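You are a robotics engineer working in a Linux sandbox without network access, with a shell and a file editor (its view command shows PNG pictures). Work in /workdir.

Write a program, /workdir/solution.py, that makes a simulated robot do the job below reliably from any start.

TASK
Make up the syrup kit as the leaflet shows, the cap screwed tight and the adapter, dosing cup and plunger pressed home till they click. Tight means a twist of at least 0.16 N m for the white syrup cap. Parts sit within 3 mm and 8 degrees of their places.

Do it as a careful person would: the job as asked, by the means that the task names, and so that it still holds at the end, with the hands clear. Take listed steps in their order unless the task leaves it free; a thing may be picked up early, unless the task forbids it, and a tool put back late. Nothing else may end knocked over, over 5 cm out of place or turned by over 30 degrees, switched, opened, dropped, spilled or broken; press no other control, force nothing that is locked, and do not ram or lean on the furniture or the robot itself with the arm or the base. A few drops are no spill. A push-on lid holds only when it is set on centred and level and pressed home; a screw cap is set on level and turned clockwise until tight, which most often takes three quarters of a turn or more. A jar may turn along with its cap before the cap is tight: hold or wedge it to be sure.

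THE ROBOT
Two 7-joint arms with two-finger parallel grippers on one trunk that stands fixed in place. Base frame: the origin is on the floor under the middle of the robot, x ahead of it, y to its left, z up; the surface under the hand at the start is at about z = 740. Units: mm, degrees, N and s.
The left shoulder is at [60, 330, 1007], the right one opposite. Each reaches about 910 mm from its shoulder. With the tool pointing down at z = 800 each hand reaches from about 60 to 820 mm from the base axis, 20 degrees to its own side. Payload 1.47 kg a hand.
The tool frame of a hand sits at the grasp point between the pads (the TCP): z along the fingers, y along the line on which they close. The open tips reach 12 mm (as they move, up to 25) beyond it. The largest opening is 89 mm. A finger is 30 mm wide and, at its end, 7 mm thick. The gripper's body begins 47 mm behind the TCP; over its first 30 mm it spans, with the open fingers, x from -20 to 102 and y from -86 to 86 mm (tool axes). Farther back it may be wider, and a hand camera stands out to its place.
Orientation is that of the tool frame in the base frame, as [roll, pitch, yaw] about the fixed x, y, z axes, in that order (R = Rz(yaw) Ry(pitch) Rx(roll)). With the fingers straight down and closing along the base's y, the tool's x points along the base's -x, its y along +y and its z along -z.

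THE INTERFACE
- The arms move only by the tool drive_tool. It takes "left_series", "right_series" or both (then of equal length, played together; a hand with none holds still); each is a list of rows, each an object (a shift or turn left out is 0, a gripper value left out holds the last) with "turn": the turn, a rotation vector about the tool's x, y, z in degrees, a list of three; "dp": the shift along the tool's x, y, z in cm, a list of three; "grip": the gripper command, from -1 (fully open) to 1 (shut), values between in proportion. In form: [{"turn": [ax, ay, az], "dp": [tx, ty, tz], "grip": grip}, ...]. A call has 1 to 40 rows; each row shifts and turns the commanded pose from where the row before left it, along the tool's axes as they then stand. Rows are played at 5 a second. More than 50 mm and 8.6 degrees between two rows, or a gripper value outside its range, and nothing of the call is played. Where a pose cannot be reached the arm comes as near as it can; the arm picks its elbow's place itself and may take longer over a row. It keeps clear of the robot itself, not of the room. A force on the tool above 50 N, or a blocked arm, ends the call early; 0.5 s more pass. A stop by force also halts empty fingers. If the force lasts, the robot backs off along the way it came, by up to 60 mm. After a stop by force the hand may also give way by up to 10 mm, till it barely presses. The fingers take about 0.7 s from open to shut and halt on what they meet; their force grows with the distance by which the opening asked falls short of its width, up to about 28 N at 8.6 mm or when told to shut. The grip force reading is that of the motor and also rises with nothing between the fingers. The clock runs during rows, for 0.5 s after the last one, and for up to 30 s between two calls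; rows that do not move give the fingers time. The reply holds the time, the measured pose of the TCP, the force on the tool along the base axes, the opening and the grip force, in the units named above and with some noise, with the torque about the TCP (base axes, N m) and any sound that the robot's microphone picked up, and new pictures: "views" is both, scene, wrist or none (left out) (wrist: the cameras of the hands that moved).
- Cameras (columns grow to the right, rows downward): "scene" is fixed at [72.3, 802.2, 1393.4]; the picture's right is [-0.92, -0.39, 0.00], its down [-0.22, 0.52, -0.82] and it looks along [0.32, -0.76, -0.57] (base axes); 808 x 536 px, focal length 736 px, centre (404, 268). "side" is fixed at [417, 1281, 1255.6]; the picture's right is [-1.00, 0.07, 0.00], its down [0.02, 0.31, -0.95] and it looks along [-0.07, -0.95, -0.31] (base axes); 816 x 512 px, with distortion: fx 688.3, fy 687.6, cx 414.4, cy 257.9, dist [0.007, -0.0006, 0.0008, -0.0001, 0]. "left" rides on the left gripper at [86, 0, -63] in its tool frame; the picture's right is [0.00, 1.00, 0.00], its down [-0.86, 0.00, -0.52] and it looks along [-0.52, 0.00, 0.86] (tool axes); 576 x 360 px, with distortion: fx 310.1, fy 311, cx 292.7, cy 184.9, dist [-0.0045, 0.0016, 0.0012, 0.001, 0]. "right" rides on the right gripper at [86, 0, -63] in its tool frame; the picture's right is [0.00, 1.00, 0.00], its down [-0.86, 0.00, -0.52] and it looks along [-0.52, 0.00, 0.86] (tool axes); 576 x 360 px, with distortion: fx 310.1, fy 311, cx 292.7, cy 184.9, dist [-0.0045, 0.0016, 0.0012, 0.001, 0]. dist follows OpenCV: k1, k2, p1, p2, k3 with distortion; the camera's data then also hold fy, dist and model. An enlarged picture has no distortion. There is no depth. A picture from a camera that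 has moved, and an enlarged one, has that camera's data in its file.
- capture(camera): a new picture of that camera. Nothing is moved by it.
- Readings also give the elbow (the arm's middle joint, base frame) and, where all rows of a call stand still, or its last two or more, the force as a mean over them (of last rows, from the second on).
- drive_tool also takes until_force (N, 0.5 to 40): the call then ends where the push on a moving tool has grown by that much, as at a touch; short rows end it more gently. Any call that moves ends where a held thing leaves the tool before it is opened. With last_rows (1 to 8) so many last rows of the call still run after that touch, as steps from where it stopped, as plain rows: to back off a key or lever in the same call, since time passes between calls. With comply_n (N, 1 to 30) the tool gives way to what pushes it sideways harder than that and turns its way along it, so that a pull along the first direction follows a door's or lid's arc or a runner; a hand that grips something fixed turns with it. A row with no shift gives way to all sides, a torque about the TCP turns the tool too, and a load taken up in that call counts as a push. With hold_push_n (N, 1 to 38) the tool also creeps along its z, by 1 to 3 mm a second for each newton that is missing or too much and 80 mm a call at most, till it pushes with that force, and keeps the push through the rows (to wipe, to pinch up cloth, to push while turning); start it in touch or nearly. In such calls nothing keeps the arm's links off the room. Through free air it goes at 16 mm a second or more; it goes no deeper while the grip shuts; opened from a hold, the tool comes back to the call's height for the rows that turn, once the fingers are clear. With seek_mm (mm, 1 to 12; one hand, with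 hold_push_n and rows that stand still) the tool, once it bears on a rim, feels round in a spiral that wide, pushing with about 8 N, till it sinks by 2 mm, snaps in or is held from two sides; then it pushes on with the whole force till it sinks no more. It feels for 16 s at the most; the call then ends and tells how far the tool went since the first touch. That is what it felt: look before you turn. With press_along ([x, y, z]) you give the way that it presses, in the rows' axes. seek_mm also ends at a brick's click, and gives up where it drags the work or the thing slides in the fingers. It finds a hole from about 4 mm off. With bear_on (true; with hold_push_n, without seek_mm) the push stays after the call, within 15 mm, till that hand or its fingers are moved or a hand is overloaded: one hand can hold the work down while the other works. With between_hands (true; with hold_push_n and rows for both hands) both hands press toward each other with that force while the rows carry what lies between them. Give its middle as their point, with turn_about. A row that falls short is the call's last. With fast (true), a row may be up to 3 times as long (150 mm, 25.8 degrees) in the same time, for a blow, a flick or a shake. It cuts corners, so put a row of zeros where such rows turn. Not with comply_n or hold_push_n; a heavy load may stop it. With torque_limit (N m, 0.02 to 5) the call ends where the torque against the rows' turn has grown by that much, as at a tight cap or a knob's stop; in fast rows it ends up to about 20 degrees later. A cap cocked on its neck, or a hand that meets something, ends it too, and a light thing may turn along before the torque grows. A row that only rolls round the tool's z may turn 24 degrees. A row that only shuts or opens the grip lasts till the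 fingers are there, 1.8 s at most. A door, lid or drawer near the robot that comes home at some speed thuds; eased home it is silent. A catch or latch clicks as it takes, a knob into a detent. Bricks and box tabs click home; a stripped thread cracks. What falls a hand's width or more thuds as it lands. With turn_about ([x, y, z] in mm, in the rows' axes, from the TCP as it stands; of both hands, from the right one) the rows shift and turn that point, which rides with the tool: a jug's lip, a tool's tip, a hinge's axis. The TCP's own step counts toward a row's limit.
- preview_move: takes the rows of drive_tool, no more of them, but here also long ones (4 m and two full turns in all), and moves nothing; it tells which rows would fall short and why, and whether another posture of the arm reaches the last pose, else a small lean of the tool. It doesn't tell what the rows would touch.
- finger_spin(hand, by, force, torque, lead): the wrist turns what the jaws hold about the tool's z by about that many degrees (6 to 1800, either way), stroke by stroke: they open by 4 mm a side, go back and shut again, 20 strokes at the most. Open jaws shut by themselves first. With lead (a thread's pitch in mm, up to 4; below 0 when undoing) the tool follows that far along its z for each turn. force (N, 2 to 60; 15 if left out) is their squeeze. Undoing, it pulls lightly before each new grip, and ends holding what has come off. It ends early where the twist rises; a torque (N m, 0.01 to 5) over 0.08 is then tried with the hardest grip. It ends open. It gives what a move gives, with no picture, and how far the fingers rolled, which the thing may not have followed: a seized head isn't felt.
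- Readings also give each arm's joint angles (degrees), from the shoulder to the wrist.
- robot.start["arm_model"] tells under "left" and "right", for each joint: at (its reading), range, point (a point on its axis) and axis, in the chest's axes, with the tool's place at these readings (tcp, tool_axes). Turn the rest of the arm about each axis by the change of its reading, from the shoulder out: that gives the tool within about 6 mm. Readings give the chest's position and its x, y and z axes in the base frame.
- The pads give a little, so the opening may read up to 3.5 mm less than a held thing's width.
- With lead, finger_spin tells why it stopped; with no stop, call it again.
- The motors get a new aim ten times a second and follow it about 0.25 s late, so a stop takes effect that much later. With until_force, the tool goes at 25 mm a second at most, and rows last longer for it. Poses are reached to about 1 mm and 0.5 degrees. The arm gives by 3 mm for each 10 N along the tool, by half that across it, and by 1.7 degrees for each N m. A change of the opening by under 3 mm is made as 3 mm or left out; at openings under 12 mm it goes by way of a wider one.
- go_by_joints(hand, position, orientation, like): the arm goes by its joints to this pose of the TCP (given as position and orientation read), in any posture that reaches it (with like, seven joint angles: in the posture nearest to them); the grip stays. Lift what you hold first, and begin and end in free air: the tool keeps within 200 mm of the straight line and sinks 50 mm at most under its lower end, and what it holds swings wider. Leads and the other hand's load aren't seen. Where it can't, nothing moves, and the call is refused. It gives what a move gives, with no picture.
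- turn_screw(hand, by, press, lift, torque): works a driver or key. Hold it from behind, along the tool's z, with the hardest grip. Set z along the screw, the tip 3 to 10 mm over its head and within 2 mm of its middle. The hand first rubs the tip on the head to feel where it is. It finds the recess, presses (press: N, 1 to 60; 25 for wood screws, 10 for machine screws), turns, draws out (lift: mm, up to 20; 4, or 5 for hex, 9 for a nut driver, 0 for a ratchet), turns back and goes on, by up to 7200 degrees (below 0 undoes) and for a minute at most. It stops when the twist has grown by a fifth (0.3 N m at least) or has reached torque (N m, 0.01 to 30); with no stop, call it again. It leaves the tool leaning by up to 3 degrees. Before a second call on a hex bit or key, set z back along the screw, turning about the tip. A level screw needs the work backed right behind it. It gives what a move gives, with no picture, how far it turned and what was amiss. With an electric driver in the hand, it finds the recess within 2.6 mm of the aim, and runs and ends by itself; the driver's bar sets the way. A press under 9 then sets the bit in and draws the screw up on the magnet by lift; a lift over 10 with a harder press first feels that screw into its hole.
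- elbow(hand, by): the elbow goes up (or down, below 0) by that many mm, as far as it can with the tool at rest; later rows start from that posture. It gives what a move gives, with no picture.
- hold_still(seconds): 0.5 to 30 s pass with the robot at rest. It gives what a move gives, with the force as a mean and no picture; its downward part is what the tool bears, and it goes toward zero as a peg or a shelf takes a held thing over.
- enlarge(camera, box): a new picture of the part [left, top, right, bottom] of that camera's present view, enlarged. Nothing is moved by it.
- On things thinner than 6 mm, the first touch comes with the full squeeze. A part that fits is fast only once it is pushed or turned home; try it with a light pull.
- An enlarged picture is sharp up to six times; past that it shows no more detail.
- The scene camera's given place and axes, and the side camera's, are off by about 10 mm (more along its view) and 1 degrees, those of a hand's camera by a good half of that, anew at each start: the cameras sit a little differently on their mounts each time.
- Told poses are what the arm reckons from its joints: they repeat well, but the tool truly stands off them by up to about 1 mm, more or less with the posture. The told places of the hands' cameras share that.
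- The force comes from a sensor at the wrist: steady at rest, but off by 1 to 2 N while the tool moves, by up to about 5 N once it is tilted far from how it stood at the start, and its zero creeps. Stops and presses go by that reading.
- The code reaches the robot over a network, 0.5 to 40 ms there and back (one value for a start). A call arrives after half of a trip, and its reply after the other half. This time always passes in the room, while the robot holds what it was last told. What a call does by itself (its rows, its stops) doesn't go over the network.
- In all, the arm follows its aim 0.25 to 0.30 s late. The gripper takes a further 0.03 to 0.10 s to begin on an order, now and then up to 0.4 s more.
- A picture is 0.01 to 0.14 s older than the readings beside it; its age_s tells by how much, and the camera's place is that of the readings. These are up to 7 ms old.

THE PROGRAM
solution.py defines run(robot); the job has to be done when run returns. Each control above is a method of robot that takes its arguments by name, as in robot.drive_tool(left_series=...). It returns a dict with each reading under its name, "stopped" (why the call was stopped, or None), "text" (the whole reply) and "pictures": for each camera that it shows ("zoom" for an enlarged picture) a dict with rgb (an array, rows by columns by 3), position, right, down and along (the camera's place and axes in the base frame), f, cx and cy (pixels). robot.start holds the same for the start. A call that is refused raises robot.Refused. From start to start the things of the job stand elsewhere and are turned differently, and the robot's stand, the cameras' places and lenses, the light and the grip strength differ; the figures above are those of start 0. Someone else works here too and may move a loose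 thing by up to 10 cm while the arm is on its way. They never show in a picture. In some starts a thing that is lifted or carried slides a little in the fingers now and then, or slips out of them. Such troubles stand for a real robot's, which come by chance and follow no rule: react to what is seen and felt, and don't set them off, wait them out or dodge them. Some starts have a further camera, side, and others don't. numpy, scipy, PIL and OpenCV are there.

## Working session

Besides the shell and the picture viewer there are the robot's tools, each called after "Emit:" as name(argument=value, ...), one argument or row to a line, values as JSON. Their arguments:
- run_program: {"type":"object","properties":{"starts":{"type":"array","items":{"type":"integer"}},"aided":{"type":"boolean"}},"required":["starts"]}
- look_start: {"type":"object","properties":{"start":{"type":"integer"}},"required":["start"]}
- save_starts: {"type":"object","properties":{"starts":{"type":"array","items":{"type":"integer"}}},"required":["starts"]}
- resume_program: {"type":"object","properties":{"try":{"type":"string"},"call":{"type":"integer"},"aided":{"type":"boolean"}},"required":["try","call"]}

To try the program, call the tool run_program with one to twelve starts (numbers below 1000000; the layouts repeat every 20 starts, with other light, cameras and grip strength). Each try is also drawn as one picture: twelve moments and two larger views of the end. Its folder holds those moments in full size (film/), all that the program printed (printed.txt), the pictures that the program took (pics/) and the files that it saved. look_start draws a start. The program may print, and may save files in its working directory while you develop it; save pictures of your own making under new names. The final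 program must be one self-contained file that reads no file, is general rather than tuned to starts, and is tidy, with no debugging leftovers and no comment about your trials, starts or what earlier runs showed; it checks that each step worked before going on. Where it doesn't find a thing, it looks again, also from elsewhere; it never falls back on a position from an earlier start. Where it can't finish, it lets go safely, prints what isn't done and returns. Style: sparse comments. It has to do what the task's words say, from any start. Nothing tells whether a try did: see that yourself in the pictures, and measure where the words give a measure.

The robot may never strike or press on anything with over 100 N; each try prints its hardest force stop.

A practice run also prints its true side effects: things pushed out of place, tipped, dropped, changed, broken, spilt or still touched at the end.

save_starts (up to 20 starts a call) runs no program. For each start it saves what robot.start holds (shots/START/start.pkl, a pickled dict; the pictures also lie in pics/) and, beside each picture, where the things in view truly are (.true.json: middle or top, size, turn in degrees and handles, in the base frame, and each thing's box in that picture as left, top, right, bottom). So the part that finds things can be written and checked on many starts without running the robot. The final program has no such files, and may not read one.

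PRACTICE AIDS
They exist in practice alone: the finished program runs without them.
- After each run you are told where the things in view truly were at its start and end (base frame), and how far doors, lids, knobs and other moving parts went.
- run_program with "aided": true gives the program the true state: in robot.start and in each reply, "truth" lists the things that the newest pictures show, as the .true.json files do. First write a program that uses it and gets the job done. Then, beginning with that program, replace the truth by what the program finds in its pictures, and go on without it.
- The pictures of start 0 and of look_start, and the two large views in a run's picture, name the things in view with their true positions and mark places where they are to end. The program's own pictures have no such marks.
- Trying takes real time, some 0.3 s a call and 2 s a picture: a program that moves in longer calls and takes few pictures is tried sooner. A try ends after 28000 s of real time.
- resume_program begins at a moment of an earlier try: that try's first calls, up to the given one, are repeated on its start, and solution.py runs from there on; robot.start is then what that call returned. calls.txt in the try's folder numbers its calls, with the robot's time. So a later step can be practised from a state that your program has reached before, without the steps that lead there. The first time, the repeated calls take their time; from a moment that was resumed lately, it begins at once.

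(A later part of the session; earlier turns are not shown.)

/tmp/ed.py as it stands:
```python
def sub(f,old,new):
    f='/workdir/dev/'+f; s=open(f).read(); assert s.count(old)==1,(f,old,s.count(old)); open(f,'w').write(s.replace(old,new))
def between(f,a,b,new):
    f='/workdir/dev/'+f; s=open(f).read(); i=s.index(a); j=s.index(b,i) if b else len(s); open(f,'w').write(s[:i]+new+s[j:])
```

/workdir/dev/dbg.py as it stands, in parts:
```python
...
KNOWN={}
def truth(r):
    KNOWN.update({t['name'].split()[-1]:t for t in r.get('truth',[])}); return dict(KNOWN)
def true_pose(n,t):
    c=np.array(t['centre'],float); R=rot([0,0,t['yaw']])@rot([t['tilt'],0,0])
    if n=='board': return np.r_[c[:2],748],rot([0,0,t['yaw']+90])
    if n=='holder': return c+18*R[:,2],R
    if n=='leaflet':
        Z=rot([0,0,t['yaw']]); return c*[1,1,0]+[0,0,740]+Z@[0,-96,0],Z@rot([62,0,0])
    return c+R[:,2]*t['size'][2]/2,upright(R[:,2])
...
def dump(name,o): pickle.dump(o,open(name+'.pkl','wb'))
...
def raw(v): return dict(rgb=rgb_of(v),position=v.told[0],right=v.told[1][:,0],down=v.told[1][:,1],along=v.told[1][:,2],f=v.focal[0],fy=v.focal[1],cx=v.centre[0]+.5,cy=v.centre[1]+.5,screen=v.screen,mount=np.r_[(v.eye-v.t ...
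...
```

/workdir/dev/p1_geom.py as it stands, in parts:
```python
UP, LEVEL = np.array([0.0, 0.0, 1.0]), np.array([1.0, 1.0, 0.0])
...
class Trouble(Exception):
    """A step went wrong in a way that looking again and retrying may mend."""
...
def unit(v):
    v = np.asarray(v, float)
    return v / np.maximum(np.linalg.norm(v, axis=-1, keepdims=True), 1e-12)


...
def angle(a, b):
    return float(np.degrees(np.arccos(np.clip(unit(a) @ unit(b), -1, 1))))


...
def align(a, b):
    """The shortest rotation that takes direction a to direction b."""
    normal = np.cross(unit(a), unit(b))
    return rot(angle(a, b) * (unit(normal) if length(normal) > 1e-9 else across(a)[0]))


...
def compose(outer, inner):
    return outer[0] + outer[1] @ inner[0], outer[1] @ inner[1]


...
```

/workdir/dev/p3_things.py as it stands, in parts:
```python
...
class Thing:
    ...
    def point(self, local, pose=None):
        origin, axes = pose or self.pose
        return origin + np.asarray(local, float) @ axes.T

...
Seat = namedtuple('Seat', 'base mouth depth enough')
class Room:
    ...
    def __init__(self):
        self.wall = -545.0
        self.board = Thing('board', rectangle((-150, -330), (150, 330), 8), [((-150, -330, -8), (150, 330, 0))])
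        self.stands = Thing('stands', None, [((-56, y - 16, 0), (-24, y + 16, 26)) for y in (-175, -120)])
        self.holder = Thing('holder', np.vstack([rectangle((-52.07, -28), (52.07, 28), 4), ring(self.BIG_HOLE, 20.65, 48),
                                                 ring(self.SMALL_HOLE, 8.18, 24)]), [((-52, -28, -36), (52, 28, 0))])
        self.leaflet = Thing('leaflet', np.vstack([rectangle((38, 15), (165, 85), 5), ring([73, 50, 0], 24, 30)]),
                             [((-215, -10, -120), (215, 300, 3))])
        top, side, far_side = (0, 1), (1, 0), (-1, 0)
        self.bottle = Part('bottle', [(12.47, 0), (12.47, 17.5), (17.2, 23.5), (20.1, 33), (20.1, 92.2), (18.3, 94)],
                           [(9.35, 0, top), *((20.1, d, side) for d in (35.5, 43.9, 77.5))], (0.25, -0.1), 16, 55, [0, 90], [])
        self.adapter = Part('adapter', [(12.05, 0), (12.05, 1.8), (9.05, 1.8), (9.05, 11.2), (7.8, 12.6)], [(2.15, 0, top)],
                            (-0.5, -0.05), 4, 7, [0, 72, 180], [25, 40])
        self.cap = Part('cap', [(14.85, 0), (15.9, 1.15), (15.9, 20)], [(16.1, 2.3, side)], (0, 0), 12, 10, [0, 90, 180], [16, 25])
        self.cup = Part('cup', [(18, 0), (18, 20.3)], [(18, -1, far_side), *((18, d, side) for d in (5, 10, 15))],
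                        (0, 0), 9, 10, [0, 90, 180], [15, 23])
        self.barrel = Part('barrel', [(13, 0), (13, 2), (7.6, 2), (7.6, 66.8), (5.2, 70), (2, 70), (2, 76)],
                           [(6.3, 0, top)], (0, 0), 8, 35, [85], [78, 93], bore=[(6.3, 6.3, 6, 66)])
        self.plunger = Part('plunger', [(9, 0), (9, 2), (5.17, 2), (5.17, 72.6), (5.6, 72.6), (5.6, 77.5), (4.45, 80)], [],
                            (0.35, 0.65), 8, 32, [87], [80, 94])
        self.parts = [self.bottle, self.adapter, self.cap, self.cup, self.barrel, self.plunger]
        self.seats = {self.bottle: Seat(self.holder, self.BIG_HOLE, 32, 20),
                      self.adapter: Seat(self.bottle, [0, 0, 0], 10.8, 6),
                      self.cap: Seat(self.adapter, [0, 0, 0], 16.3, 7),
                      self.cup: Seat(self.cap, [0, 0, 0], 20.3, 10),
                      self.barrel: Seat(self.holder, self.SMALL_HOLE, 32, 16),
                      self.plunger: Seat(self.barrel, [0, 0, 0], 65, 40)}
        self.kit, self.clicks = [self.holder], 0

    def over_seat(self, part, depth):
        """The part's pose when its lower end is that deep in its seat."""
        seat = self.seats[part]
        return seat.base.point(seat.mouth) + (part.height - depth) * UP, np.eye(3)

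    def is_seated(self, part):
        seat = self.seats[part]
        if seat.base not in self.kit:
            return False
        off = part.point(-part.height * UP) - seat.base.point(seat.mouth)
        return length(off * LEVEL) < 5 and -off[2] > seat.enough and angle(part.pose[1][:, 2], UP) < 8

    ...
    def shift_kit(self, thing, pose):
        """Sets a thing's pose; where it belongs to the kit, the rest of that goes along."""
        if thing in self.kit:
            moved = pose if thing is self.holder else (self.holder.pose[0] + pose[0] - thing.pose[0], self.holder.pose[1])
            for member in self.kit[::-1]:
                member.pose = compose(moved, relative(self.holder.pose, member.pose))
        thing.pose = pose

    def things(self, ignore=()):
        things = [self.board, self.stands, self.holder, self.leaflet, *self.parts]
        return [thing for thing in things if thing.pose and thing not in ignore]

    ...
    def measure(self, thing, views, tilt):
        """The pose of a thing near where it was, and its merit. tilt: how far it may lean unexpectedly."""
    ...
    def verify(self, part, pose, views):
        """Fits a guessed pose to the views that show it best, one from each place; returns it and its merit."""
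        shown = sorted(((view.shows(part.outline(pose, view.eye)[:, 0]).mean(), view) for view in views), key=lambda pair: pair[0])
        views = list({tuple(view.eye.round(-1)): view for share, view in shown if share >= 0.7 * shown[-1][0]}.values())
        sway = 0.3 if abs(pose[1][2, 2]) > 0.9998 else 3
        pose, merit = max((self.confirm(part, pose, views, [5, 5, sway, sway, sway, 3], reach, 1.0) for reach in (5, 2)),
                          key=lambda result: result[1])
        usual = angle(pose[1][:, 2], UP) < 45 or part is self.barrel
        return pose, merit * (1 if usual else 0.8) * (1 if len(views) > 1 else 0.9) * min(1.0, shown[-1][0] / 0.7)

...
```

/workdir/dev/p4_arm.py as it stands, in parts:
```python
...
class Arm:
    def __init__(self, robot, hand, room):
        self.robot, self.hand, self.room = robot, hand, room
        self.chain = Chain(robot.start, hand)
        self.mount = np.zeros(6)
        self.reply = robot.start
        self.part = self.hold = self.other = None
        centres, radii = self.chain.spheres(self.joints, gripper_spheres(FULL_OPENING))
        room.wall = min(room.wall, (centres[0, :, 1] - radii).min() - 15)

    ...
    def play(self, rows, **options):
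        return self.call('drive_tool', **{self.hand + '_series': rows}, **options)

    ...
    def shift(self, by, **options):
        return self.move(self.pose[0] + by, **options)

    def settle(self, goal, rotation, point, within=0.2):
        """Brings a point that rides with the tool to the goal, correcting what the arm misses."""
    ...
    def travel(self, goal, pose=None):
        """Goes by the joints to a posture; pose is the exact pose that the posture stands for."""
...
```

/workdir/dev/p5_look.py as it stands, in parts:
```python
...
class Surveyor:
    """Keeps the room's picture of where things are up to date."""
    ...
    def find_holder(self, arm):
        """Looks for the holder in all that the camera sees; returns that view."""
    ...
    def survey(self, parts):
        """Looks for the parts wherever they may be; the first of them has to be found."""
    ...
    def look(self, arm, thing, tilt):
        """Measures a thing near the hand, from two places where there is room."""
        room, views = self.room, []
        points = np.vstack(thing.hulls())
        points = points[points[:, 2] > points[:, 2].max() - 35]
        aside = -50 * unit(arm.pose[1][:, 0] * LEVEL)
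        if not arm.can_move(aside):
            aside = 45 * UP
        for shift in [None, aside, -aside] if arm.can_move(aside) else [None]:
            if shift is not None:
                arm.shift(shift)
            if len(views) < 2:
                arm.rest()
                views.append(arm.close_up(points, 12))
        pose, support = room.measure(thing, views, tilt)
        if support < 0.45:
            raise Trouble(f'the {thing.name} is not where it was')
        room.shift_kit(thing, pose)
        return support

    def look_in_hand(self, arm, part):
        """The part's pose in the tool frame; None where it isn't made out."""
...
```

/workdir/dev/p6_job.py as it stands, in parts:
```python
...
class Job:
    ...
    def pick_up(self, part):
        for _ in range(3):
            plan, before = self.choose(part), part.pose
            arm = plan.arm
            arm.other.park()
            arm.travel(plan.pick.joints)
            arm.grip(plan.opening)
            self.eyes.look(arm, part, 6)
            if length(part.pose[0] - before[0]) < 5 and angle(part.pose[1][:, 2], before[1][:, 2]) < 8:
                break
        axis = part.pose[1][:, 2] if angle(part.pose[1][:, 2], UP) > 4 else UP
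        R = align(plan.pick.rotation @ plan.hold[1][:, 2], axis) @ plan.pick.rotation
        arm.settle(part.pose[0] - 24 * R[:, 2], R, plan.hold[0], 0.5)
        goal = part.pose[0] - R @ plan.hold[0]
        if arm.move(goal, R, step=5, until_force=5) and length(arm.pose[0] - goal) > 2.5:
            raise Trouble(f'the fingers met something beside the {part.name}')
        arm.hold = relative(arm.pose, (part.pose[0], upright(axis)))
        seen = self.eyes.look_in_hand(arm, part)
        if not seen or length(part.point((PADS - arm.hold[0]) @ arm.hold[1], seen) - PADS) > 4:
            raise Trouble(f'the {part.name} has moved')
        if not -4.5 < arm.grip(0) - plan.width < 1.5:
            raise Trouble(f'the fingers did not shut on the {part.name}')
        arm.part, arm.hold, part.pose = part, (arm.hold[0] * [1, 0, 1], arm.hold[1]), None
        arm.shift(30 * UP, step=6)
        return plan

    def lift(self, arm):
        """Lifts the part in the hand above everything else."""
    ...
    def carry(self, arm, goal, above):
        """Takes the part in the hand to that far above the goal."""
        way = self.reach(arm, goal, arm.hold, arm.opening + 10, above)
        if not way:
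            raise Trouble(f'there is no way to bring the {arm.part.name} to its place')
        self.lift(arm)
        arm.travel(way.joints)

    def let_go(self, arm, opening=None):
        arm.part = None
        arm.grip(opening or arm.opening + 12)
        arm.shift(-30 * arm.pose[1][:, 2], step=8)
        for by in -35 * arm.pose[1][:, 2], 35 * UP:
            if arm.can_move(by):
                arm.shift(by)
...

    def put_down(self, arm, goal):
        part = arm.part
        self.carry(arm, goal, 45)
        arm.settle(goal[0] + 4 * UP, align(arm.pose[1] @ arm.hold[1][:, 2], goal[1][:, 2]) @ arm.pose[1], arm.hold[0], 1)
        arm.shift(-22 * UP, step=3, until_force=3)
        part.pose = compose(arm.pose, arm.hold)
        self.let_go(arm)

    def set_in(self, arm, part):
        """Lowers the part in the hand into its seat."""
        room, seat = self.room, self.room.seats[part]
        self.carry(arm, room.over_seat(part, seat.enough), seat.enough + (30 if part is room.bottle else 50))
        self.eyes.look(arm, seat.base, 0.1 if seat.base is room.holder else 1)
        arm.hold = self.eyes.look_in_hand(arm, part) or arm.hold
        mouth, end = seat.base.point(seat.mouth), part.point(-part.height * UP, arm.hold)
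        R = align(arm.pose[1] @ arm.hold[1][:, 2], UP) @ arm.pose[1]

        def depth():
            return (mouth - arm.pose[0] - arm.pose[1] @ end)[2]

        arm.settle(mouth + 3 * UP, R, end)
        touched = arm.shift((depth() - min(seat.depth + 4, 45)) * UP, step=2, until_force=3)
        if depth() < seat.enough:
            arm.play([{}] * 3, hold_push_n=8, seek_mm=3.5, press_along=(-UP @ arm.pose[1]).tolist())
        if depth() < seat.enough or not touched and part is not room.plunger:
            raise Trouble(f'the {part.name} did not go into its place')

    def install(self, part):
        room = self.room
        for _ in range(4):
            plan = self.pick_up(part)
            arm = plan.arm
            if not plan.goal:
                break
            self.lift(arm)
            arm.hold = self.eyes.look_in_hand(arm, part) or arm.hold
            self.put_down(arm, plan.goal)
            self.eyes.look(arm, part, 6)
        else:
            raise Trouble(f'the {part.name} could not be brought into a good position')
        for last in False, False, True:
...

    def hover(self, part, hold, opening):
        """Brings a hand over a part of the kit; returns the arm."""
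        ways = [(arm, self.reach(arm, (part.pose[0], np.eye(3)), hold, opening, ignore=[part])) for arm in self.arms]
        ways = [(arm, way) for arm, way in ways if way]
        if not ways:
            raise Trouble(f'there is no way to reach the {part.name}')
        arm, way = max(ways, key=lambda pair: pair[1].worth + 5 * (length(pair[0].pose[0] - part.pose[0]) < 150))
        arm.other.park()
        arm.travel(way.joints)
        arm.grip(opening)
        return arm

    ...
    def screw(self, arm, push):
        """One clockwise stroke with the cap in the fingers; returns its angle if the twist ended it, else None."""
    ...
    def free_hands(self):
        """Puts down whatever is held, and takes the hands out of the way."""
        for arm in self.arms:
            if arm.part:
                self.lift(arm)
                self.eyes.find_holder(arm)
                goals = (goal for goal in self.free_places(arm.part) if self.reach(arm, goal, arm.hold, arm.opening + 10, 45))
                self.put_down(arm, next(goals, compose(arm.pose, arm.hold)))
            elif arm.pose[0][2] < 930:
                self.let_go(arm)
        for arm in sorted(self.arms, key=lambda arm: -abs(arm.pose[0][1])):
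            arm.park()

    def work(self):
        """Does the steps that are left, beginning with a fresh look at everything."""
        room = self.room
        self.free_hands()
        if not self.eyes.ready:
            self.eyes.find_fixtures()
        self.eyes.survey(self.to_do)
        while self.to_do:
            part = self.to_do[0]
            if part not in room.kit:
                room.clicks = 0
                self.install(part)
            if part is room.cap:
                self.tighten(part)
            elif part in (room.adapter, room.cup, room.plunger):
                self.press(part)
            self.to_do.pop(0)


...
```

```bash
cd /workdir/dev; cat dbg.py; echo ------; cat dbg2.py
```

```text
import pickle, os, time
np.set_printoptions(precision=2, suppress=True, linewidth=170)
_call=Arm.call
VERB=[False]
def _logged(self, control, **a):
    try: return _call(self,control,**a)
    finally: _show(self,control)
def _show(self,control):
    r=self.reply; h=self.hand
    extra=[l for l in r['text'].split('\n') if not l.startswith(('time','left_','right_','chest','left joints','right joints','stops so far'))]
    extra=[e.replace('the force on the tool changed by as much as was asked','FORCE').replace('stopped in row','stop').replace(' hand)',')').split('; the commanded')[0] for e in extra]
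    if VERB[0] or extra: print('    ',h[0],control[:5],'t',r['time'],r[h+'_position'],'F',r[h+'_force'],'Tz',r[h+'_torque'][2],'w',r[h+'_width'],*extra)
Arm.call=_logged
KNOWN={}
def truth(r):
    KNOWN.update({t['name'].split()[-1]:t for t in r.get('truth',[])}); return dict(KNOWN)
def true_pose(n,t):
    c=np.array(t['centre'],float); R=rot([0,0,t['yaw']])@rot([t['tilt'],0,0])
    if n=='board': return np.r_[c[:2],748],rot([0,0,t['yaw']+90])
    if n=='holder': return c+18*R[:,2],R
    if n=='leaflet':
        Z=rot([0,0,t['yaw']]); return c*[1,1,0]+[0,0,740]+Z@[0,-96,0],Z@rot([62,0,0])
    return c+R[:,2]*t['size'][2]/2,upright(R[:,2])
def truth_room(T,room=None):
    room=room or Room()
    for n,t in T.items():
        if hasattr(room,n): getattr(room,n).pose=true_pose(n,t)
    room.stands.pose=room.board.pose
    return room
def arms_for(robot,room):
    L,R=Arm(robot,'left',room),Arm(robot,'right',room); L.other,R.other=R,L
    return L,R
def dump(name,o): pickle.dump(o,open(name+'.pkl','wb'))
def rgb_of(v): return np.clip(np.exp(v.shade)-9.5,0,255).astype('u1')
def raw(v): return dict(rgb=rgb_of(v),position=v.told[0],right=v.told[1][:,0],down=v.told[1][:,1],along=v.told[1][:,2],f=v.focal[0],fy=v.focal[1],cx=v.centre[0]+.5,cy=v.centre[1]+.5,screen=v.screen,mount=np.r_[(v.eye-v.told[0])@v.told[1],rotvec(v.told[1].T@v.axes)])
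def cooked(d,mount=None): return View(d,d['mount'] if mount is None else mount,d['screen'])
------
DATA=[]; ROBOT=[]
def now_truth(): return dict(KNOWN)
class Tap:
    def __init__(s,r): s._r=r; s.start=r.start; s.Refused=r.Refused; truth(r.start); s.n=0
    def __getattr__(s,k):
        f=getattr(s._r,k)
        def g(**a):
            try: r=f(**a)
            except s.Refused as e: print('    refused',k,str(e)[:120]); raise
            s.n+=1; truth(r); return r
        return g
def state(room): return {t.name:t.pose for t in room.things()}
def err(name,pose):
    if name not in KNOWN or pose is None: return ''
    t=true_pose(name,KNOWN[name]); return 'err %s %.1f'%(pose[0]-t[0],angle(pose[1][:,2],t[1][:,2]))
VIEWS=[]
_cu=Arm.close_up
def _cu2(self,*a,**k):
    v=_cu(self,*a,**k); VIEWS.append(v); return v
Arm.close_up=_cu2
MER=[]; _se=Room.search
def _se2(self,*a,**k):
    r=_se(self,*a,**k); MER.append(r[1]); return r
Room.search=_se2
def wrap(cls,name):
    f=getattr(cls,name)
    def g(self,arm,th,*a):
        VIEWS.clear(); MER.clear(); st=state(self.room); hold=arm.hold; inh=name!='look'; start=compose(arm.pose,arm.hold) if inh else th.pose; r=None
        try:
            r=f(self,arm,th,*a); return r
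        finally:
            pose=compose(arm.pose,r or hold) if inh else th.pose; sup=max(MER) if inh else r or 0
            DATA.append(dict(kind=name,name=th.name,views=[raw(v) for v in VIEWS],state=st,start=start,pose=pose,T=now_truth(),tool=arm.pose,hold=hold,args=a,kit=[k.name for k in self.room.kit],n=ROBOT[0].n,sup=sup,held=bool(arm.part)))
            print('  #%d'%ROBOT[0].n,name,arm.hand[0],th.name,'sup %.2f'%sup,np.array(MER),'moved',(r or hold)[0]-hold[0] if inh else pose[0]-start[0],'%.1f'%angle(pose[1][:,2],start[1][:,2]),err(th.name,pose))
    setattr(cls,name,g)
wrap(Surveyor,'look'); wrap(Surveyor,'look_in_hand')
def logged(cls,name):
    f=getattr(cls,name)
    def g(self,*a,**k):
        print('#%d'%ROBOT[0].n,name,*[getattr(x,'name',getattr(x,'hand','')) for x in a]); r=f(self,*a,**k)
        if name in('screw','find_holder'): print('   ->',r,err('holder',self.room.holder.pose))
        return r
    setattr(cls,name,g)
for n in('pick_up','set_in','put_down','press','screw','tighten','free_hands'): logged(Job,n)
logged(Surveyor,'find_holder')
_cal=Surveyor.calibrate
def _cal2(self,arm):
    _cal(self,arm); print('mount',arm.mount,err('holder',self.room.holder.pose))
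Surveyor.calibrate=_cal2
import sys,io,traceback
_run=run; JOB=[]; _ji=Job.__init__
def _ji2(self,r): _ji(self,r); JOB.append(self)
Job.__init__=_ji2
def run(robot):
    robot=Tap(robot); ROBOT.append(robot); out=sys.stdout; sys.stdout=buf=io.StringIO()
    try: _run(robot)
    except Exception: print('CRASH',traceback.format_exc()[-900:])
    finally:
        sys.stdout=out; dump('data',DATA); open('log.txt','w').write(buf.getvalue()); t=buf.getvalue()
        print(*[l for l in t.splitlines() if l.startswith(('Setback','Not done','The kit','SURVEY'))],t[t.index('CRASH'):] if 'CRASH' in t else '',sep='\n')
```

```bash
cd /workdir; ls runs | tail -8; grep -n -A40 'set_in.*plunger' runs/031_start45/log.txt | cut -c1-260 | head -70
```

```text
030_start47
030_start52
031_start43
031_start45
031_start47
031_start50
031_start52
031_start55
109:#685 set_in right plunger
110-  #693 look r barrel sup 0.94 [0.94 0.78] moved [-0.38 -0.31  0.06] 0.4 err [ 0.1  -0.28 -0.15] 0.3
111-  #695 look_in_hand r plunger sup 0.86 [0.52 0.86] moved [-2.45 -0.02  3.75] 2.2 err [-1.57 -1.21 -3.04] 2.2
112-     r drive t 721.9 [512.8, -14.6, 925.4] F [0.0, -0.5, 1.5] Tz 0.0 w 17.6 stop 6 (right): FORCE
113-     r drive t 739.0 [514.6, -8.9, 922.2] F [-1.5, 0.0, 7.5] Tz 0.02 w 17.6 the right tool went since the first touch: [0.3, 5.1, -2.9]
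114-#702 find_holder right
115-   -> True err [ 0.43 -0.21 -0.76] 0.1
116:#705 set_in right plunger
117-  #713 look r barrel sup 0.87 [0.81 0.9 ] moved [ 3.76  3.79 -0.5 ] 0.7 err [-0.16  1.57 -0.73] 5.2
118-  #715 look_in_hand r plunger sup 0.89 [0.75 0.89] moved [-0.48  0.   -1.41] 3.4 err [-2.43 -1.46 -3.09] 1.6
119-     r drive t 755.4 [518.7, -11.1, 923.1] F [0.1, -0.4, 1.2] Tz 0.0 w 17.6 stop 6 (right): FORCE
120-     r drive t 772.5 [519.9, -9.6, 920.8] F [-0.7, -0.7, 7.7] Tz 0.0 w 17.6 the right tool went since the first touch: [0.7, 1.0, -2.0]
121-#722 find_holder right
122-   -> True err [ 0.35 -0.57 -0.85] 0.1
123:#725 set_in right plunger
124-  #733 look r barrel sup 0.86 [0.81 0.89] moved [ 3.73  4.13 -0.37] 0.3 err [-0.24  1.56 -0.68] 5.2
125-  #735 look_in_hand r plunger sup 0.95 [0.91 0.95] moved [-0.38 -0.02 -1.46] 0.3 err [-2.5  -2.58 -3.3 ] 2.0
126-     r drive t 789.2 [519.1, -11.4, 921.5] F [0.0, -0.2, 1.5] Tz -0.01 w 17.6 stop 6 (right): FORCE
127-     r drive t 806.4 [519.7, -10.0, 918.9] F [-0.8, -1.6, 9.2] Tz -0.02 w 17.6 the right tool went since the first touch: [0.5, 1.2, -2.4]
128-Setback: the plunger did not go into its place
129-#741 free_hands
130-#742 find_holder right
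131-   -> True err [ 0.36 -0.19 -0.73] 0.1
132-#745 put_down right 
133-#759 find_holder left
134-   -> False err [ 0.36 -0.19 -0.73] 0.1
135-#775 find_holder right
136-   -> True err [ 0.59  0.81 -0.48] 0.2
137-#794 pick_up plunger
138-  #806 look l plunger sup 0.00 [0.09 0.19] moved [0. 0. 0.] 0.0 err [0. 0. 0.] 0.0
139-Setback: the plunger is not where it was
140-#806 free_hands
141-Setback: enough
142-#812 free_hands
143-Setback: enough
144-#812 free_hands
145-Setback: enough
146-#812 free_hands
147-Setback: enough
148-#812 free_hands
149-Setback: enough
150-#812 free_hands
151-Setback: enough
152-#812 free_hands
153-Not done: plunger
```

```bash
cd /workdir; cat runs/031_start52/log.txt | cut -c1-230 | head -120
```

```text
#0 free_hands
mount [-0.55  3.61 -1.62 -0.28 -0.01  0.24] err [-0.47 -0.7   0.01] 0.0
mount [-1.3   6.39 -2.56 -0.39  0.2  -0.08] err [-0.57 -0.93 -0.06] 0.0
#61 find_holder left
   -> True err [-1.05 -1.86 -0.09] 0.1
#82 find_holder left
   -> True err [-0.7   0.11 -0.55] 0.1
#106 find_holder right
   -> True err [ 0.35 -0.26 -0.24] 0.0
#127 find_holder right
   -> True err [-1.34 -0.45 -1.33] 0.1
#146 pick_up bottle
  #157 look l bottle sup 0.75 [0.79 0.72] moved [-0.83 -0.9   0.22] 0.3 err [-0.83 -0.9   0.22] 0.3
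  #164 look_in_hand l bottle sup 0.68 [0.68 0.68] moved [-0.01 -0.43 -0.13] 0.4 err [-0.52 -0.6   0.45] 0.4
#166 set_in left bottle
  #174 look l holder sup 0.89 [0.86 0.89] moved [ 0.77 -0.39  1.23] 0.0 err [-0.57 -0.83 -0.1 ] 0.1
  #176 look_in_hand l bottle sup 0.70 [0.69 0.7 ] moved [-0.04  0.   -0.17] 0.4 err [-0.07 -0.29  0.5 ] 0.4
     l drive t 180.1 [452.1, 64.5, 855.2] F [-0.2, 0.1, 0.4] Tz 0.0 w 24.8 stop 20 (left): FORCE
  #190 look l bottle sup 0.85 [0.85 0.85] moved [ 0.45  0.21 -0.79] 0.3 err [-0.01 -0.6   0.07] 0.3
#190 pick_up adapter
  #198 look l adapter sup 0.96 [0.96 0.97] moved [-0.53 -0.92 -0.03] 0.4 err [-0.53 -0.92 -0.03] 0.4
  #204 look_in_hand l adapter sup 1.00 [1. 1.] moved [-0.38 -0.03  0.21] 0.1 err [-0.79 -0.79  0.06] 0.1
#206 set_in left adapter
  #214 look l bottle sup 0.86 [0.85 0.85] moved [-0.11 -0.01 -0.12] 0.0 err [-0.13 -0.61 -0.05] 0.3
  #216 look_in_hand l adapter sup 0.95 [0.95 0.93] moved [-0.87  0.13  0.15] 0.6 err [-0.68 -0.6  -0.28] 1.6
     l drive t 219.9 [453.0, 64.5, 871.4] F [-0.4, 0.4, 0.7] Tz 0.01 w 24.0 stop 8 (left): FORCE
  #227 look l adapter sup 0.93 [0.92 0.99] moved [ 0.6  -0.27  0.01] 4.0 err [-0.53 -0.88 -0.74] 4.0
#227 press adapter
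  #235 look l adapter sup 0.93 [0.87 0.98] moved [ 0.04 -0.07 -0.3 ] 0.3 err [-0.49 -0.95 -1.04] 4.2
     l drive t 241.4 [452.6, 63.8, 873.2] F [-0.4, 0.4, 1.0] Tz 0.0 w 0.0 stop 5 (left): FORCE
     l drive t 247.6 [452.8, 63.4, 871.2] F [-1.3, 1.8, 23.4] Tz -0.01 w 0.0 heard: snap
#246 pick_up cap
  #254 look l cap sup 0.74 [0.74 0.49] moved [ 0.48 -0.99  0.12] 0.3 err [-0.52 -0.99  0.12] 0.3
  #259 look_in_hand l cap sup 0.84 [0.84 0.83] moved [-0.77 -0.8  -0.32] 0.3 err [-1.12 -0.72 -0.05] 0.3
#261 set_in left cap
  #269 look l adapter sup 0.93 [0.84 1.  ] moved [ 0.69 -0.83 -0.11] 0.4 err [-0.8  -0.77 -0.15] 4.0
  #271 look_in_hand l cap sup 0.89 [0.89 0.88] moved [-1.06  0.16 -0.86] 0.4 err [-0.93  0.06 -0.02] 0.7
     l drive t 283.9 [454.6, 63.2, 878.1] F [-0.2, 0.6, 0.5] Tz 0.0 w 31.2 stop 5 (left): FORCE
     l drive t 301.6 [455.0, 63.0, 866.3] F [-0.3, 1.2, 9.5] Tz 0.01 w 31.2 the left tool went since the first touch: [0.1, -0.2, -2.1]
#277 screw left 
   -> None err [-2.95  0.26 -0.63] 0.1
  #289 look l cap sup 0.79 [0.83 0.49] moved [0.8  0.02 2.4 ] 0.7 err [ 0.01 -0.75  0.45] 0.7
#289 tighten cap
  #298 look l cap sup 0.80 [0.79 0.78] moved [ 0.18 -0.11  0.03] 0.2 err [ 0.19 -0.86  0.48] 0.7
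#301 screw left 
   -> None err [-2.77  0.15 -0.6 ] 0.1
  #317 look l cap sup 0.83 [0.83 0.82] moved [ 1.09 -0.28 -2.63] 0.5 err [ 0.28 -0.14 -0.15] 0.7
#323 screw left 
     l drive t 384.3 [454.8, 63.5, 850.3] F [0.0, 1.4, 1.5] Tz 0.0 w 30.8 stop 14 (left): the torque grew by the amount asked
   -> 94.80000000000001 err [-1.68 -0.13 -3.23] 0.1
  #339 look l cap sup 0.77 [0.79 0.73] moved [-0.29 -1.22 -0.58] 0.6 err [-0.01 -0.36  0.28] 0.6
#345 screw left 
     l drive t 411.1 [456.2, 62.4, 859.0] F [-0.6, 1.7, 1.6] Tz -0.01 w 30.8 stop 3 (left): the torque grew by the amount asked
   -> 18.399999999999977 err [-2.97 -1.34 -3.8 ] 0.1
#354 pick_up cup
  #363 look l cup sup 0.74 [0.76 0.64] moved [-0.01 -0.59 -2.32] 0.3 err [-0.01 -0.59 -2.32] 0.3
  #369 look_in_hand l cup sup 0.89 [0.85 0.89] moved [-0.52 -0.28 -0.32] 0.7 err [-0.18 -0.02 -1.81] 0.7
#371 set_in left cup
  #379 look l cap sup 0.76 [0.81 0.38] moved [ 1.37 -0.07  0.06] 1.0 err [-0.64 -0.43  0.33] 0.4
  #381 look_in_hand l cup sup 0.81 [0.71 0.81] moved [-1.58  0.32  0.18] 0.8 err [-1.61  0.24 -2.8 ] 0.1
     l drive t 450.1 [457.4, 61.2, 885.6] F [-0.3, 1.0, 0.7] Tz 0.0 w 34.4 stop 5 (left): FORCE
     l drive t 452.9 [459.9, 59.8, 878.0] F [-0.6, 0.9, 1.4] Tz 0.0 w 34.4 the left tool went since the first touch: [1.3, -1.2, -6.4] stop 3 (left): it sank and bears again, or is held from two sides
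#386 find_holder left
   -> True err [-0.66 -0.22  0.01] 0.0
#389 set_in left cup
  #396 look l cap sup 0.00 [0.36 0.29] moved [0. 0. 0.] 0.0 err [-1.2   1.52  4.14] 0.3
#396 find_holder left
   -> True err [-0.84 -0.26 -0.12] 0.0
#399 set_in left cup
  #406 look l cap sup 0.69 [0.73 0.33] moved [-1.44 -0.3  -3.31] 0.4 err [ 0.14 -1.    0.71] 0.5
  #408 look_in_hand l cup sup 0.62 [0.45 0.62] moved [ 2.46 -0.14 -1.12] 15.8 err [-0.78 -1.87 -2.39] 10.0
     l drive t 476.0 [454.9, 61.9, 883.7] F [-0.4, 0.9, 1.2] Tz -0.03 w 34.4 stop 5 (left): FORCE
     l drive t 479.2 [455.7, 61.1, 865.6] F [-0.7, 1.1, 2.7] Tz -0.03 w 34.4 the left tool went since the first touch: [0.6, -0.2, -17.3] stop 3 (left): it sank and bears again, or is held from two sides
  #423 look l cup sup 0.75 [0.66 0.89] moved [-0.15 -0.01 -0.49] 0.1 err [-0.01 -0.01 -1.78] 0.1
#423 press cup
  #431 look l cup sup 0.72 [0.78 0.68] moved [ 0.01 -0.2  -0.33] 0.3 err [-0.   -0.21 -2.11] 0.3
     l drive t 500.0 [459.7, 58.4, 878.1] F [-0.5, 1.0, 1.4] Tz 0.0 w 0.0 stop 4 (left): FORCE
     l drive t 504.6 [459.5, 58.6, 876.5] F [-1.1, 1.1, 17.0] Tz 0.0 w 0.0 heard: snap
#438 pick_up barrel
  #449 look l barrel sup 0.00 [0.35 0.34] moved [0. 0. 0.] 0.0 err [2.54 2.53 0.  ] 1.0
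Setback: the barrel is not where it was
#449 free_hands
#458 find_holder left
   -> True err [-0.84 -1.55  0.23] 0.2
#478 find_holder left
   -> False err [-0.84 -1.55  0.23] 0.2
#497 find_holder right
   -> True err [ 0.56 -0.69 -0.12] 0.1
#518 find_holder right
   -> False err [ 0.56 -0.69 -0.12] 0.1
#531 pick_up barrel
  #544 look l barrel sup 0.47 [0.42 0.49] moved [-0.59 -1.64  0.19] 2.1 err [-0.59 -1.64  0.19] 2.1
  #548 look_in_hand l barrel sup 0.80 [0.45 0.8 ] moved [-0.43  0.39  0.12] 1.8 err [-1.17 -1.73  0.06] 2.9
  #553 look_in_hand l barrel sup 0.68 [0.63 0.68] moved [0.83 0.19 0.28] 1.0 err [-1.13 -1.75  0.96] 2.6
#553 put_down left 
     l drive t 603.8 [317.3, 47.6, 780.8] F [-0.6, 0.9, 0.8] Tz -0.01 w 15.2 stop 6 (left): FORCE
  #565 look l barrel sup 0.71 [0.6  0.41] moved [ 0.2  -5.97 -0.52] 1.9 err [-0.31 -4.95  0.56] 6.9
#565 pick_up barrel
  #577 look r barrel sup 0.55 [0.64 0.36] moved [-0.12 -0.1  -0.09] 0.2 err [-0.44 -5.04  0.47] 7.1
  #584 look_in_hand r barrel sup 0.87 [0.87 0.87] moved [ 0.37 -0.39  0.11] 0.3 err [-0.17 -4.84  0.74] 7.0
#586 set_in right barrel
  #596 look r holder sup 0.87 [0.8 0. ] moved [-0.08 -1.19  0.13] 0.2 err [ 0.48 -1.88  0.01] 0.2
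  #598 look_in_hand r barrel sup 0.58 [0.57 0.58] moved [ 0.62 -0.79 -0.2 ] 1.2 err [ 1.08 -2.38 -0.98] 2.0
     r drive t 656.6 [467.9, -15.7, 808.8] F [2.1, -1.9, 1.7] Tz 0.06 w 14.8 stop 19 (right): FORCE
  #612 look r barrel sup 0.98 [0.92 0.82] moved [-0.05 -0.07 -1.32] 0.2 err [-0.39 -0.8  -0.21] 0.2
#612 pick_up plunger
  #622 look r plunger sup 0.89 [0.94 0.85] moved [-0.39  0.1   0.05] 0.5 err [-0.39  0.1   0.05] 0.5
  #629 look_in_hand r plunger sup 0.88 [0.86 0.88] moved [-1.   -0.2   0.89] 0.7 err [-1.13 -0.12 -0.44] 0.7
#631 set_in right plunger
  #639 look r barrel sup 0.92 [0.91 0.89] moved [-0.34 -0.04  0.48] 0.4 err [-0.73 -0.84  0.27] 0.4
  #641 look_in_hand r plunger sup 0.89 [0.89 0.88] moved [-0.67 -0.26  0.49] 0.4 err [-0.27 -0.6  -0.44] 0.6
  #655 look r plunger sup 0.50 [0.49 0.49] moved [8.03 5.9  0.2 ] 1.6 err [ 7.32  5.85 18.86] 1.5
#655 press plunger
  #663 look r plunger sup 0.00 [0.32 0.51] moved [0. 0. 0.] 0.0 err [ 7.32  5.85 18.86] 1.5
Setback: the plunger is not where it was
#663 free_hands
#668 find_holder left
   -> False err [ 0.14 -0.92  0.48] 0.2
#692 find_holder right
   -> False err [ 0.14 -0.92  0.48] 0.2
```

```bash
cd /workdir; cat > /tmp/e1.py <<'EOF'
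exec(open('/tmp/ed.py').read())
sub('p3_things.py',"self.plunger: Seat(self.barrel, [0, 0, 0], 65, 40)}","self.plunger: Seat(self.barrel, [0, 0, 0], 65, 25)}")
sub('p3_things.py',"""            moved = pose if thing is self.holder else (self.holder.pose[0] + pose[0] - thing.pose[0], self.holder.pose[1])
""","""            origin, axes = self.holder.pose
            moved = pose if thing is self.holder else (origin + (pose[0] - thing.pose[0]) * LEVEL, axes)
""")
sub('p3_things.py',"(1 if usual else 0.8)","(1 if usual else 0.7)")
sub('p5_look.py',"""        pose, support = room.measure(thing, views, tilt)
        if support < 0.45:
            raise Trouble(f'the {thing.name} is not where it was')
        room.shift_kit(thing, pose)
        return support
""","""        pose, merit = room.measure(thing, views, tilt)
        if merit < 0.41:
            raise Trouble(f'the {thing.name} is not where it was')
        room.shift_kit(thing, pose)
""")
sub('p4_arm.py',"self.part = self.hold = self.other = None","self.part = self.hold = self.taken_from = self.other = None")
sub('p6_job.py',"""        arm.part, arm.hold, part.pose = part, (arm.hold[0] * [1, 0, 1], arm.hold[1]), None
""","""        arm.part, arm.hold = part, (arm.hold[0] * [1, 0, 1], arm.hold[1])
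        arm.taken_from, part.pose = part.pose, None
""")
sub('p6_job.py',"""        self.lift(arm)
        arm.travel(way.joints)

    def let_go""","""        self.lift(arm)
        arm.travel(way.joints)

    def aim(self, arm, axis):
        \"\"\"Looks at how the part sits in the fingers; returns the tool's rotation that sets it along axis.\"\"\"
        arm.hold = self.eyes.look_in_hand(arm, arm.part) or arm.hold
        return align(arm.pose[1] @ arm.hold[1][:, 2], axis) @ arm.pose[1]

    def let_go""")
between('p6_job.py',"    def put_down(","    def hover(",'''    def put_down(self, arm, goal):
        self.carry(arm, goal, 45)
        R = self.aim(arm, goal[1][:, 2])
        arm.settle(goal[0] + 30 * UP, R, arm.hold[0], 0.5)
        arm.shift(-50 * UP, step=3, until_force=3)
        arm.part.pose = compose(arm.pose, arm.hold)
        self.let_go(arm)

    def set_in(self, arm, part):
        """Lowers the part in the hand into its seat, feeling for the way in where it lands on the rim."""
        room, seat = self.room, self.room.seats[part]
        self.carry(arm, room.over_seat(part, seat.enough), seat.enough + (30 if part is room.bottle else 50))
        self.eyes.look(arm, seat.base, {room.holder: 0.1, room.barrel: 3}.get(seat.base, 1))
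        R = self.aim(arm, UP)
        mouth, end = seat.base.point(seat.mouth), part.point(-part.height * UP, arm.hold)

        def depth():
            return (mouth - arm.pose[0] - arm.pose[1] @ end)[2]

        # The barrel stands loosely and would be dragged along, so the plunger taps for its bore.
        taps = [(2, 0), (-2, 0), (0, 2), (0, -2), (4, 0), (-4, 0)] if part is room.plunger else []
        for tap in (0, 0), *taps:
            arm.settle(mouth + unit(R.T[:2] * LEVEL).T @ tap + 5 * UP, R, end)
            touched = arm.shift((depth() - seat.depth - 5) * UP, step=2, until_force=3)
            if depth() > seat.enough:
                break
        if depth() < seat.enough and not taps:
            arm.play([{}] * 3, hold_push_n=8, seek_mm=3.5, press_along=(-UP @ arm.pose[1]).tolist())
        if depth() < seat.enough or not touched:
            raise Trouble(f'the {part.name} did not go into its place')

    def install(self, part):
        room = self.room
        for _ in range(4):
            plan = self.pick_up(part)
            arm = plan.arm
            if not plan.goal:
                break
            self.put_down(arm, plan.goal)
            self.eyes.look(arm, part, 6)
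        else:
            raise Trouble(f'the {part.name} could not be brought into a good position')
        for last in False, False, True:
            try:
                self.set_in(arm, part)
                break
            except Trouble:
                if last or not arm.part:
                    raise
                self.lift(arm)
                self.eyes.find_holder(arm)
        arm.part = None
        if part is room.cap:
            self.screw(arm, 6)
        self.let_go(arm)
        part.pose = room.over_seat(part, room.seats[part].depth - 1)
        self.eyes.look(arm, part, 3)
        if not room.is_seated(part):
            raise Trouble(f'the {part.name} does not sit in its place')
        room.kit.append(part)

''')
sub('p6_job.py',"next(goals, compose(arm.pose, arm.hold))","next(goals, arm.taken_from)")
sub('p6_job.py',"""        self.eyes.survey(self.to_do)
        while self.to_do:
            part = self.to_do[0]
""","""        self.to_do[0].pose = None
        while self.to_do:
            part = self.to_do[0]
            if not part.pose:
                self.eyes.survey(self.to_do)
""")
EOF
python3 /tmp/e1.py
cat > dev/dbg2.py <<'EOF'
DATA=[]; ROBOT=[]
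def now_truth(): return dict(KNOWN)
class Tap:
    def __init__(s,r): s._r=r; s.start=r.start; s.Refused=r.Refused; truth(r.start); s.n=0
    def __getattr__(s,k):
        f=getattr(s._r,k)
        def g(**a):
            try: r=f(**a)
            except s.Refused as e: print('    refused',k,str(e)[:120]); raise
            s.n+=1; truth(r); return r
        return g
def state(room): return {t.name:t.pose for t in room.things()}
def err(name,pose):
    if name not in KNOWN or pose is None: return ''
    t=true_pose(name,KNOWN[name]); return 'err %s %.1f'%(pose[0]-t[0],angle(pose[1][:,2],t[1][:,2]))
VIEWS=[]
_cu=Arm.close_up
def _cu2(self,*a,**k):
    v=_cu(self,*a,**k); VIEWS.append(v); return v
Arm.close_up=_cu2
WIDE=[]; _pi=Arm.picture
def _pi2(self):
    v=_pi(self); WIDE.append(v); return v
Arm.picture=_pi2
MER=[]; _se=Room.search
def _se2(self,*a,**k):
    r=_se(self,*a,**k); MER.append(r[1]); return r
Room.search=_se2
LAST=[0]; _me=Room.measure
def _me2(self,*a,**k):
    r=_me(self,*a,**k); LAST[0]=r[1]; return r
Room.measure=_me2
def wrap(cls,name):
    f=getattr(cls,name)
    def g(self,arm,th,*a):
        VIEWS.clear(); MER.clear(); LAST[0]=0; st=state(self.room); hold=arm.hold; inh=name!='look'; start=compose(arm.pose,arm.hold) if inh else th.pose; r=None
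        try:
            r=f(self,arm,th,*a); return r
        finally:
            pose=compose(arm.pose,r or hold) if inh else th.pose; sup=max(MER,default=0) if inh else LAST[0]
            DATA.append(dict(kind=name,name=th.name,views=[raw(v) for v in VIEWS],state=st,start=start,pose=pose,T=now_truth(),tool=arm.pose,hold=hold,args=a,kit=[k.name for k in self.room.kit],n=ROBOT[0].n,sup=sup,held=bool(arm.part)))
            print('  #%d'%ROBOT[0].n,name,arm.hand[0],th.name,'sup %.2f'%sup,np.array(MER),'moved',(r or hold)[0]-hold[0] if inh else pose[0]-start[0],'%.1f'%angle(pose[1][:,2],start[1][:,2]),err(th.name,pose) or ('at %s %.1f'%(pose[0],angle(pose[1][:,2],UP))))
    setattr(cls,name,g)
wrap(Surveyor,'look'); wrap(Surveyor,'look_in_hand')
VER=[]; _ve=Room.verify
def _ve2(self,part,pose,views):
    r=_ve(self,part,pose,views); VER.append((part.name,r[0],r[1])); return r
Room.verify=_ve2
_re=Room.recognise
def _re2(self,guesses,views):
    VER.clear(); st=state(self); kit=[k.name for k in self.kit]; _re(self,guesses,views)
    DATA.append(dict(kind='survey',name='survey',views=[raw(v) for v in views],wide=[raw(v) for v in WIDE[-4:]],state=st,after=state(self),kit=kit,guesses=[(p.name,q,m) for p,q,m in guesses],checked=list(VER),T=now_truth(),n=ROBOT[0].n))
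    print('#%d survey'%ROBOT[0].n,len(views),'views')
    for p in self.parts:
        if p.name not in st:
            ms=sorted([m for n,q,m in VER if n==p.name],reverse=True); own=[m for n,q,m in VER if q is p.pose]
            print('     ',p.name,np.array(own),np.array(ms[:4]),'MISSING' if not p.pose else '%s %.0f %s %s'%(p.pose[0],angle(p.pose[1][:,2],UP),err(p.name,p.pose),'KIT'*(p in self.kit)))
Room.recognise=_re2
def logged(cls,name):
    f=getattr(cls,name)
    def g(self,*a,**k):
        print('#%d'%ROBOT[0].n,name,*[getattr(x,'name',getattr(x,'hand','')) for x in a]); r=f(self,*a,**k)
        if name=='screw': print('   ->',r)
        if name=='find_holder': print('   ->',self.room.holder.pose[0],err('holder',self.room.holder.pose))
        return r
    setattr(cls,name,g)
for n in('pick_up','set_in','put_down','press','screw','tighten','free_hands'): logged(Job,n)
logged(Surveyor,'find_holder')
_cal=Surveyor.calibrate
def _cal2(self,arm):
    _cal(self,arm); print('mount',arm.mount,err('holder',self.room.holder.pose))
Surveyor.calibrate=_cal2
import sys,io,traceback
_run=run; JOB=[]; _ji=Job.__init__
def _ji2(self,r): _ji(self,r); JOB.append(self)
Job.__init__=_ji2
def run(robot):
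    robot=Tap(robot); ROBOT.append(robot); out=sys.stdout; sys.stdout=buf=io.StringIO()
    try: _run(robot)
    except Exception: print('CRASH',traceback.format_exc()[-900:])
    finally:
        sys.stdout=out; dump('data',DATA); open('log.txt','w').write(buf.getvalue()); t=buf.getvalue()
        print(*[l for l in t.splitlines() if l.startswith(('Setback','Not done','The kit'))],t[t.index('CRASH'):] if 'CRASH' in t else '',sep='\n')
EOF
dev/mk.sh dev/dbg.py dev/dbg2.py; du -sh runs; df -h /workdir | tail -1
```

```text
3.7G	runs
/dev/vda        252G  5.3G   76G   7% /
```

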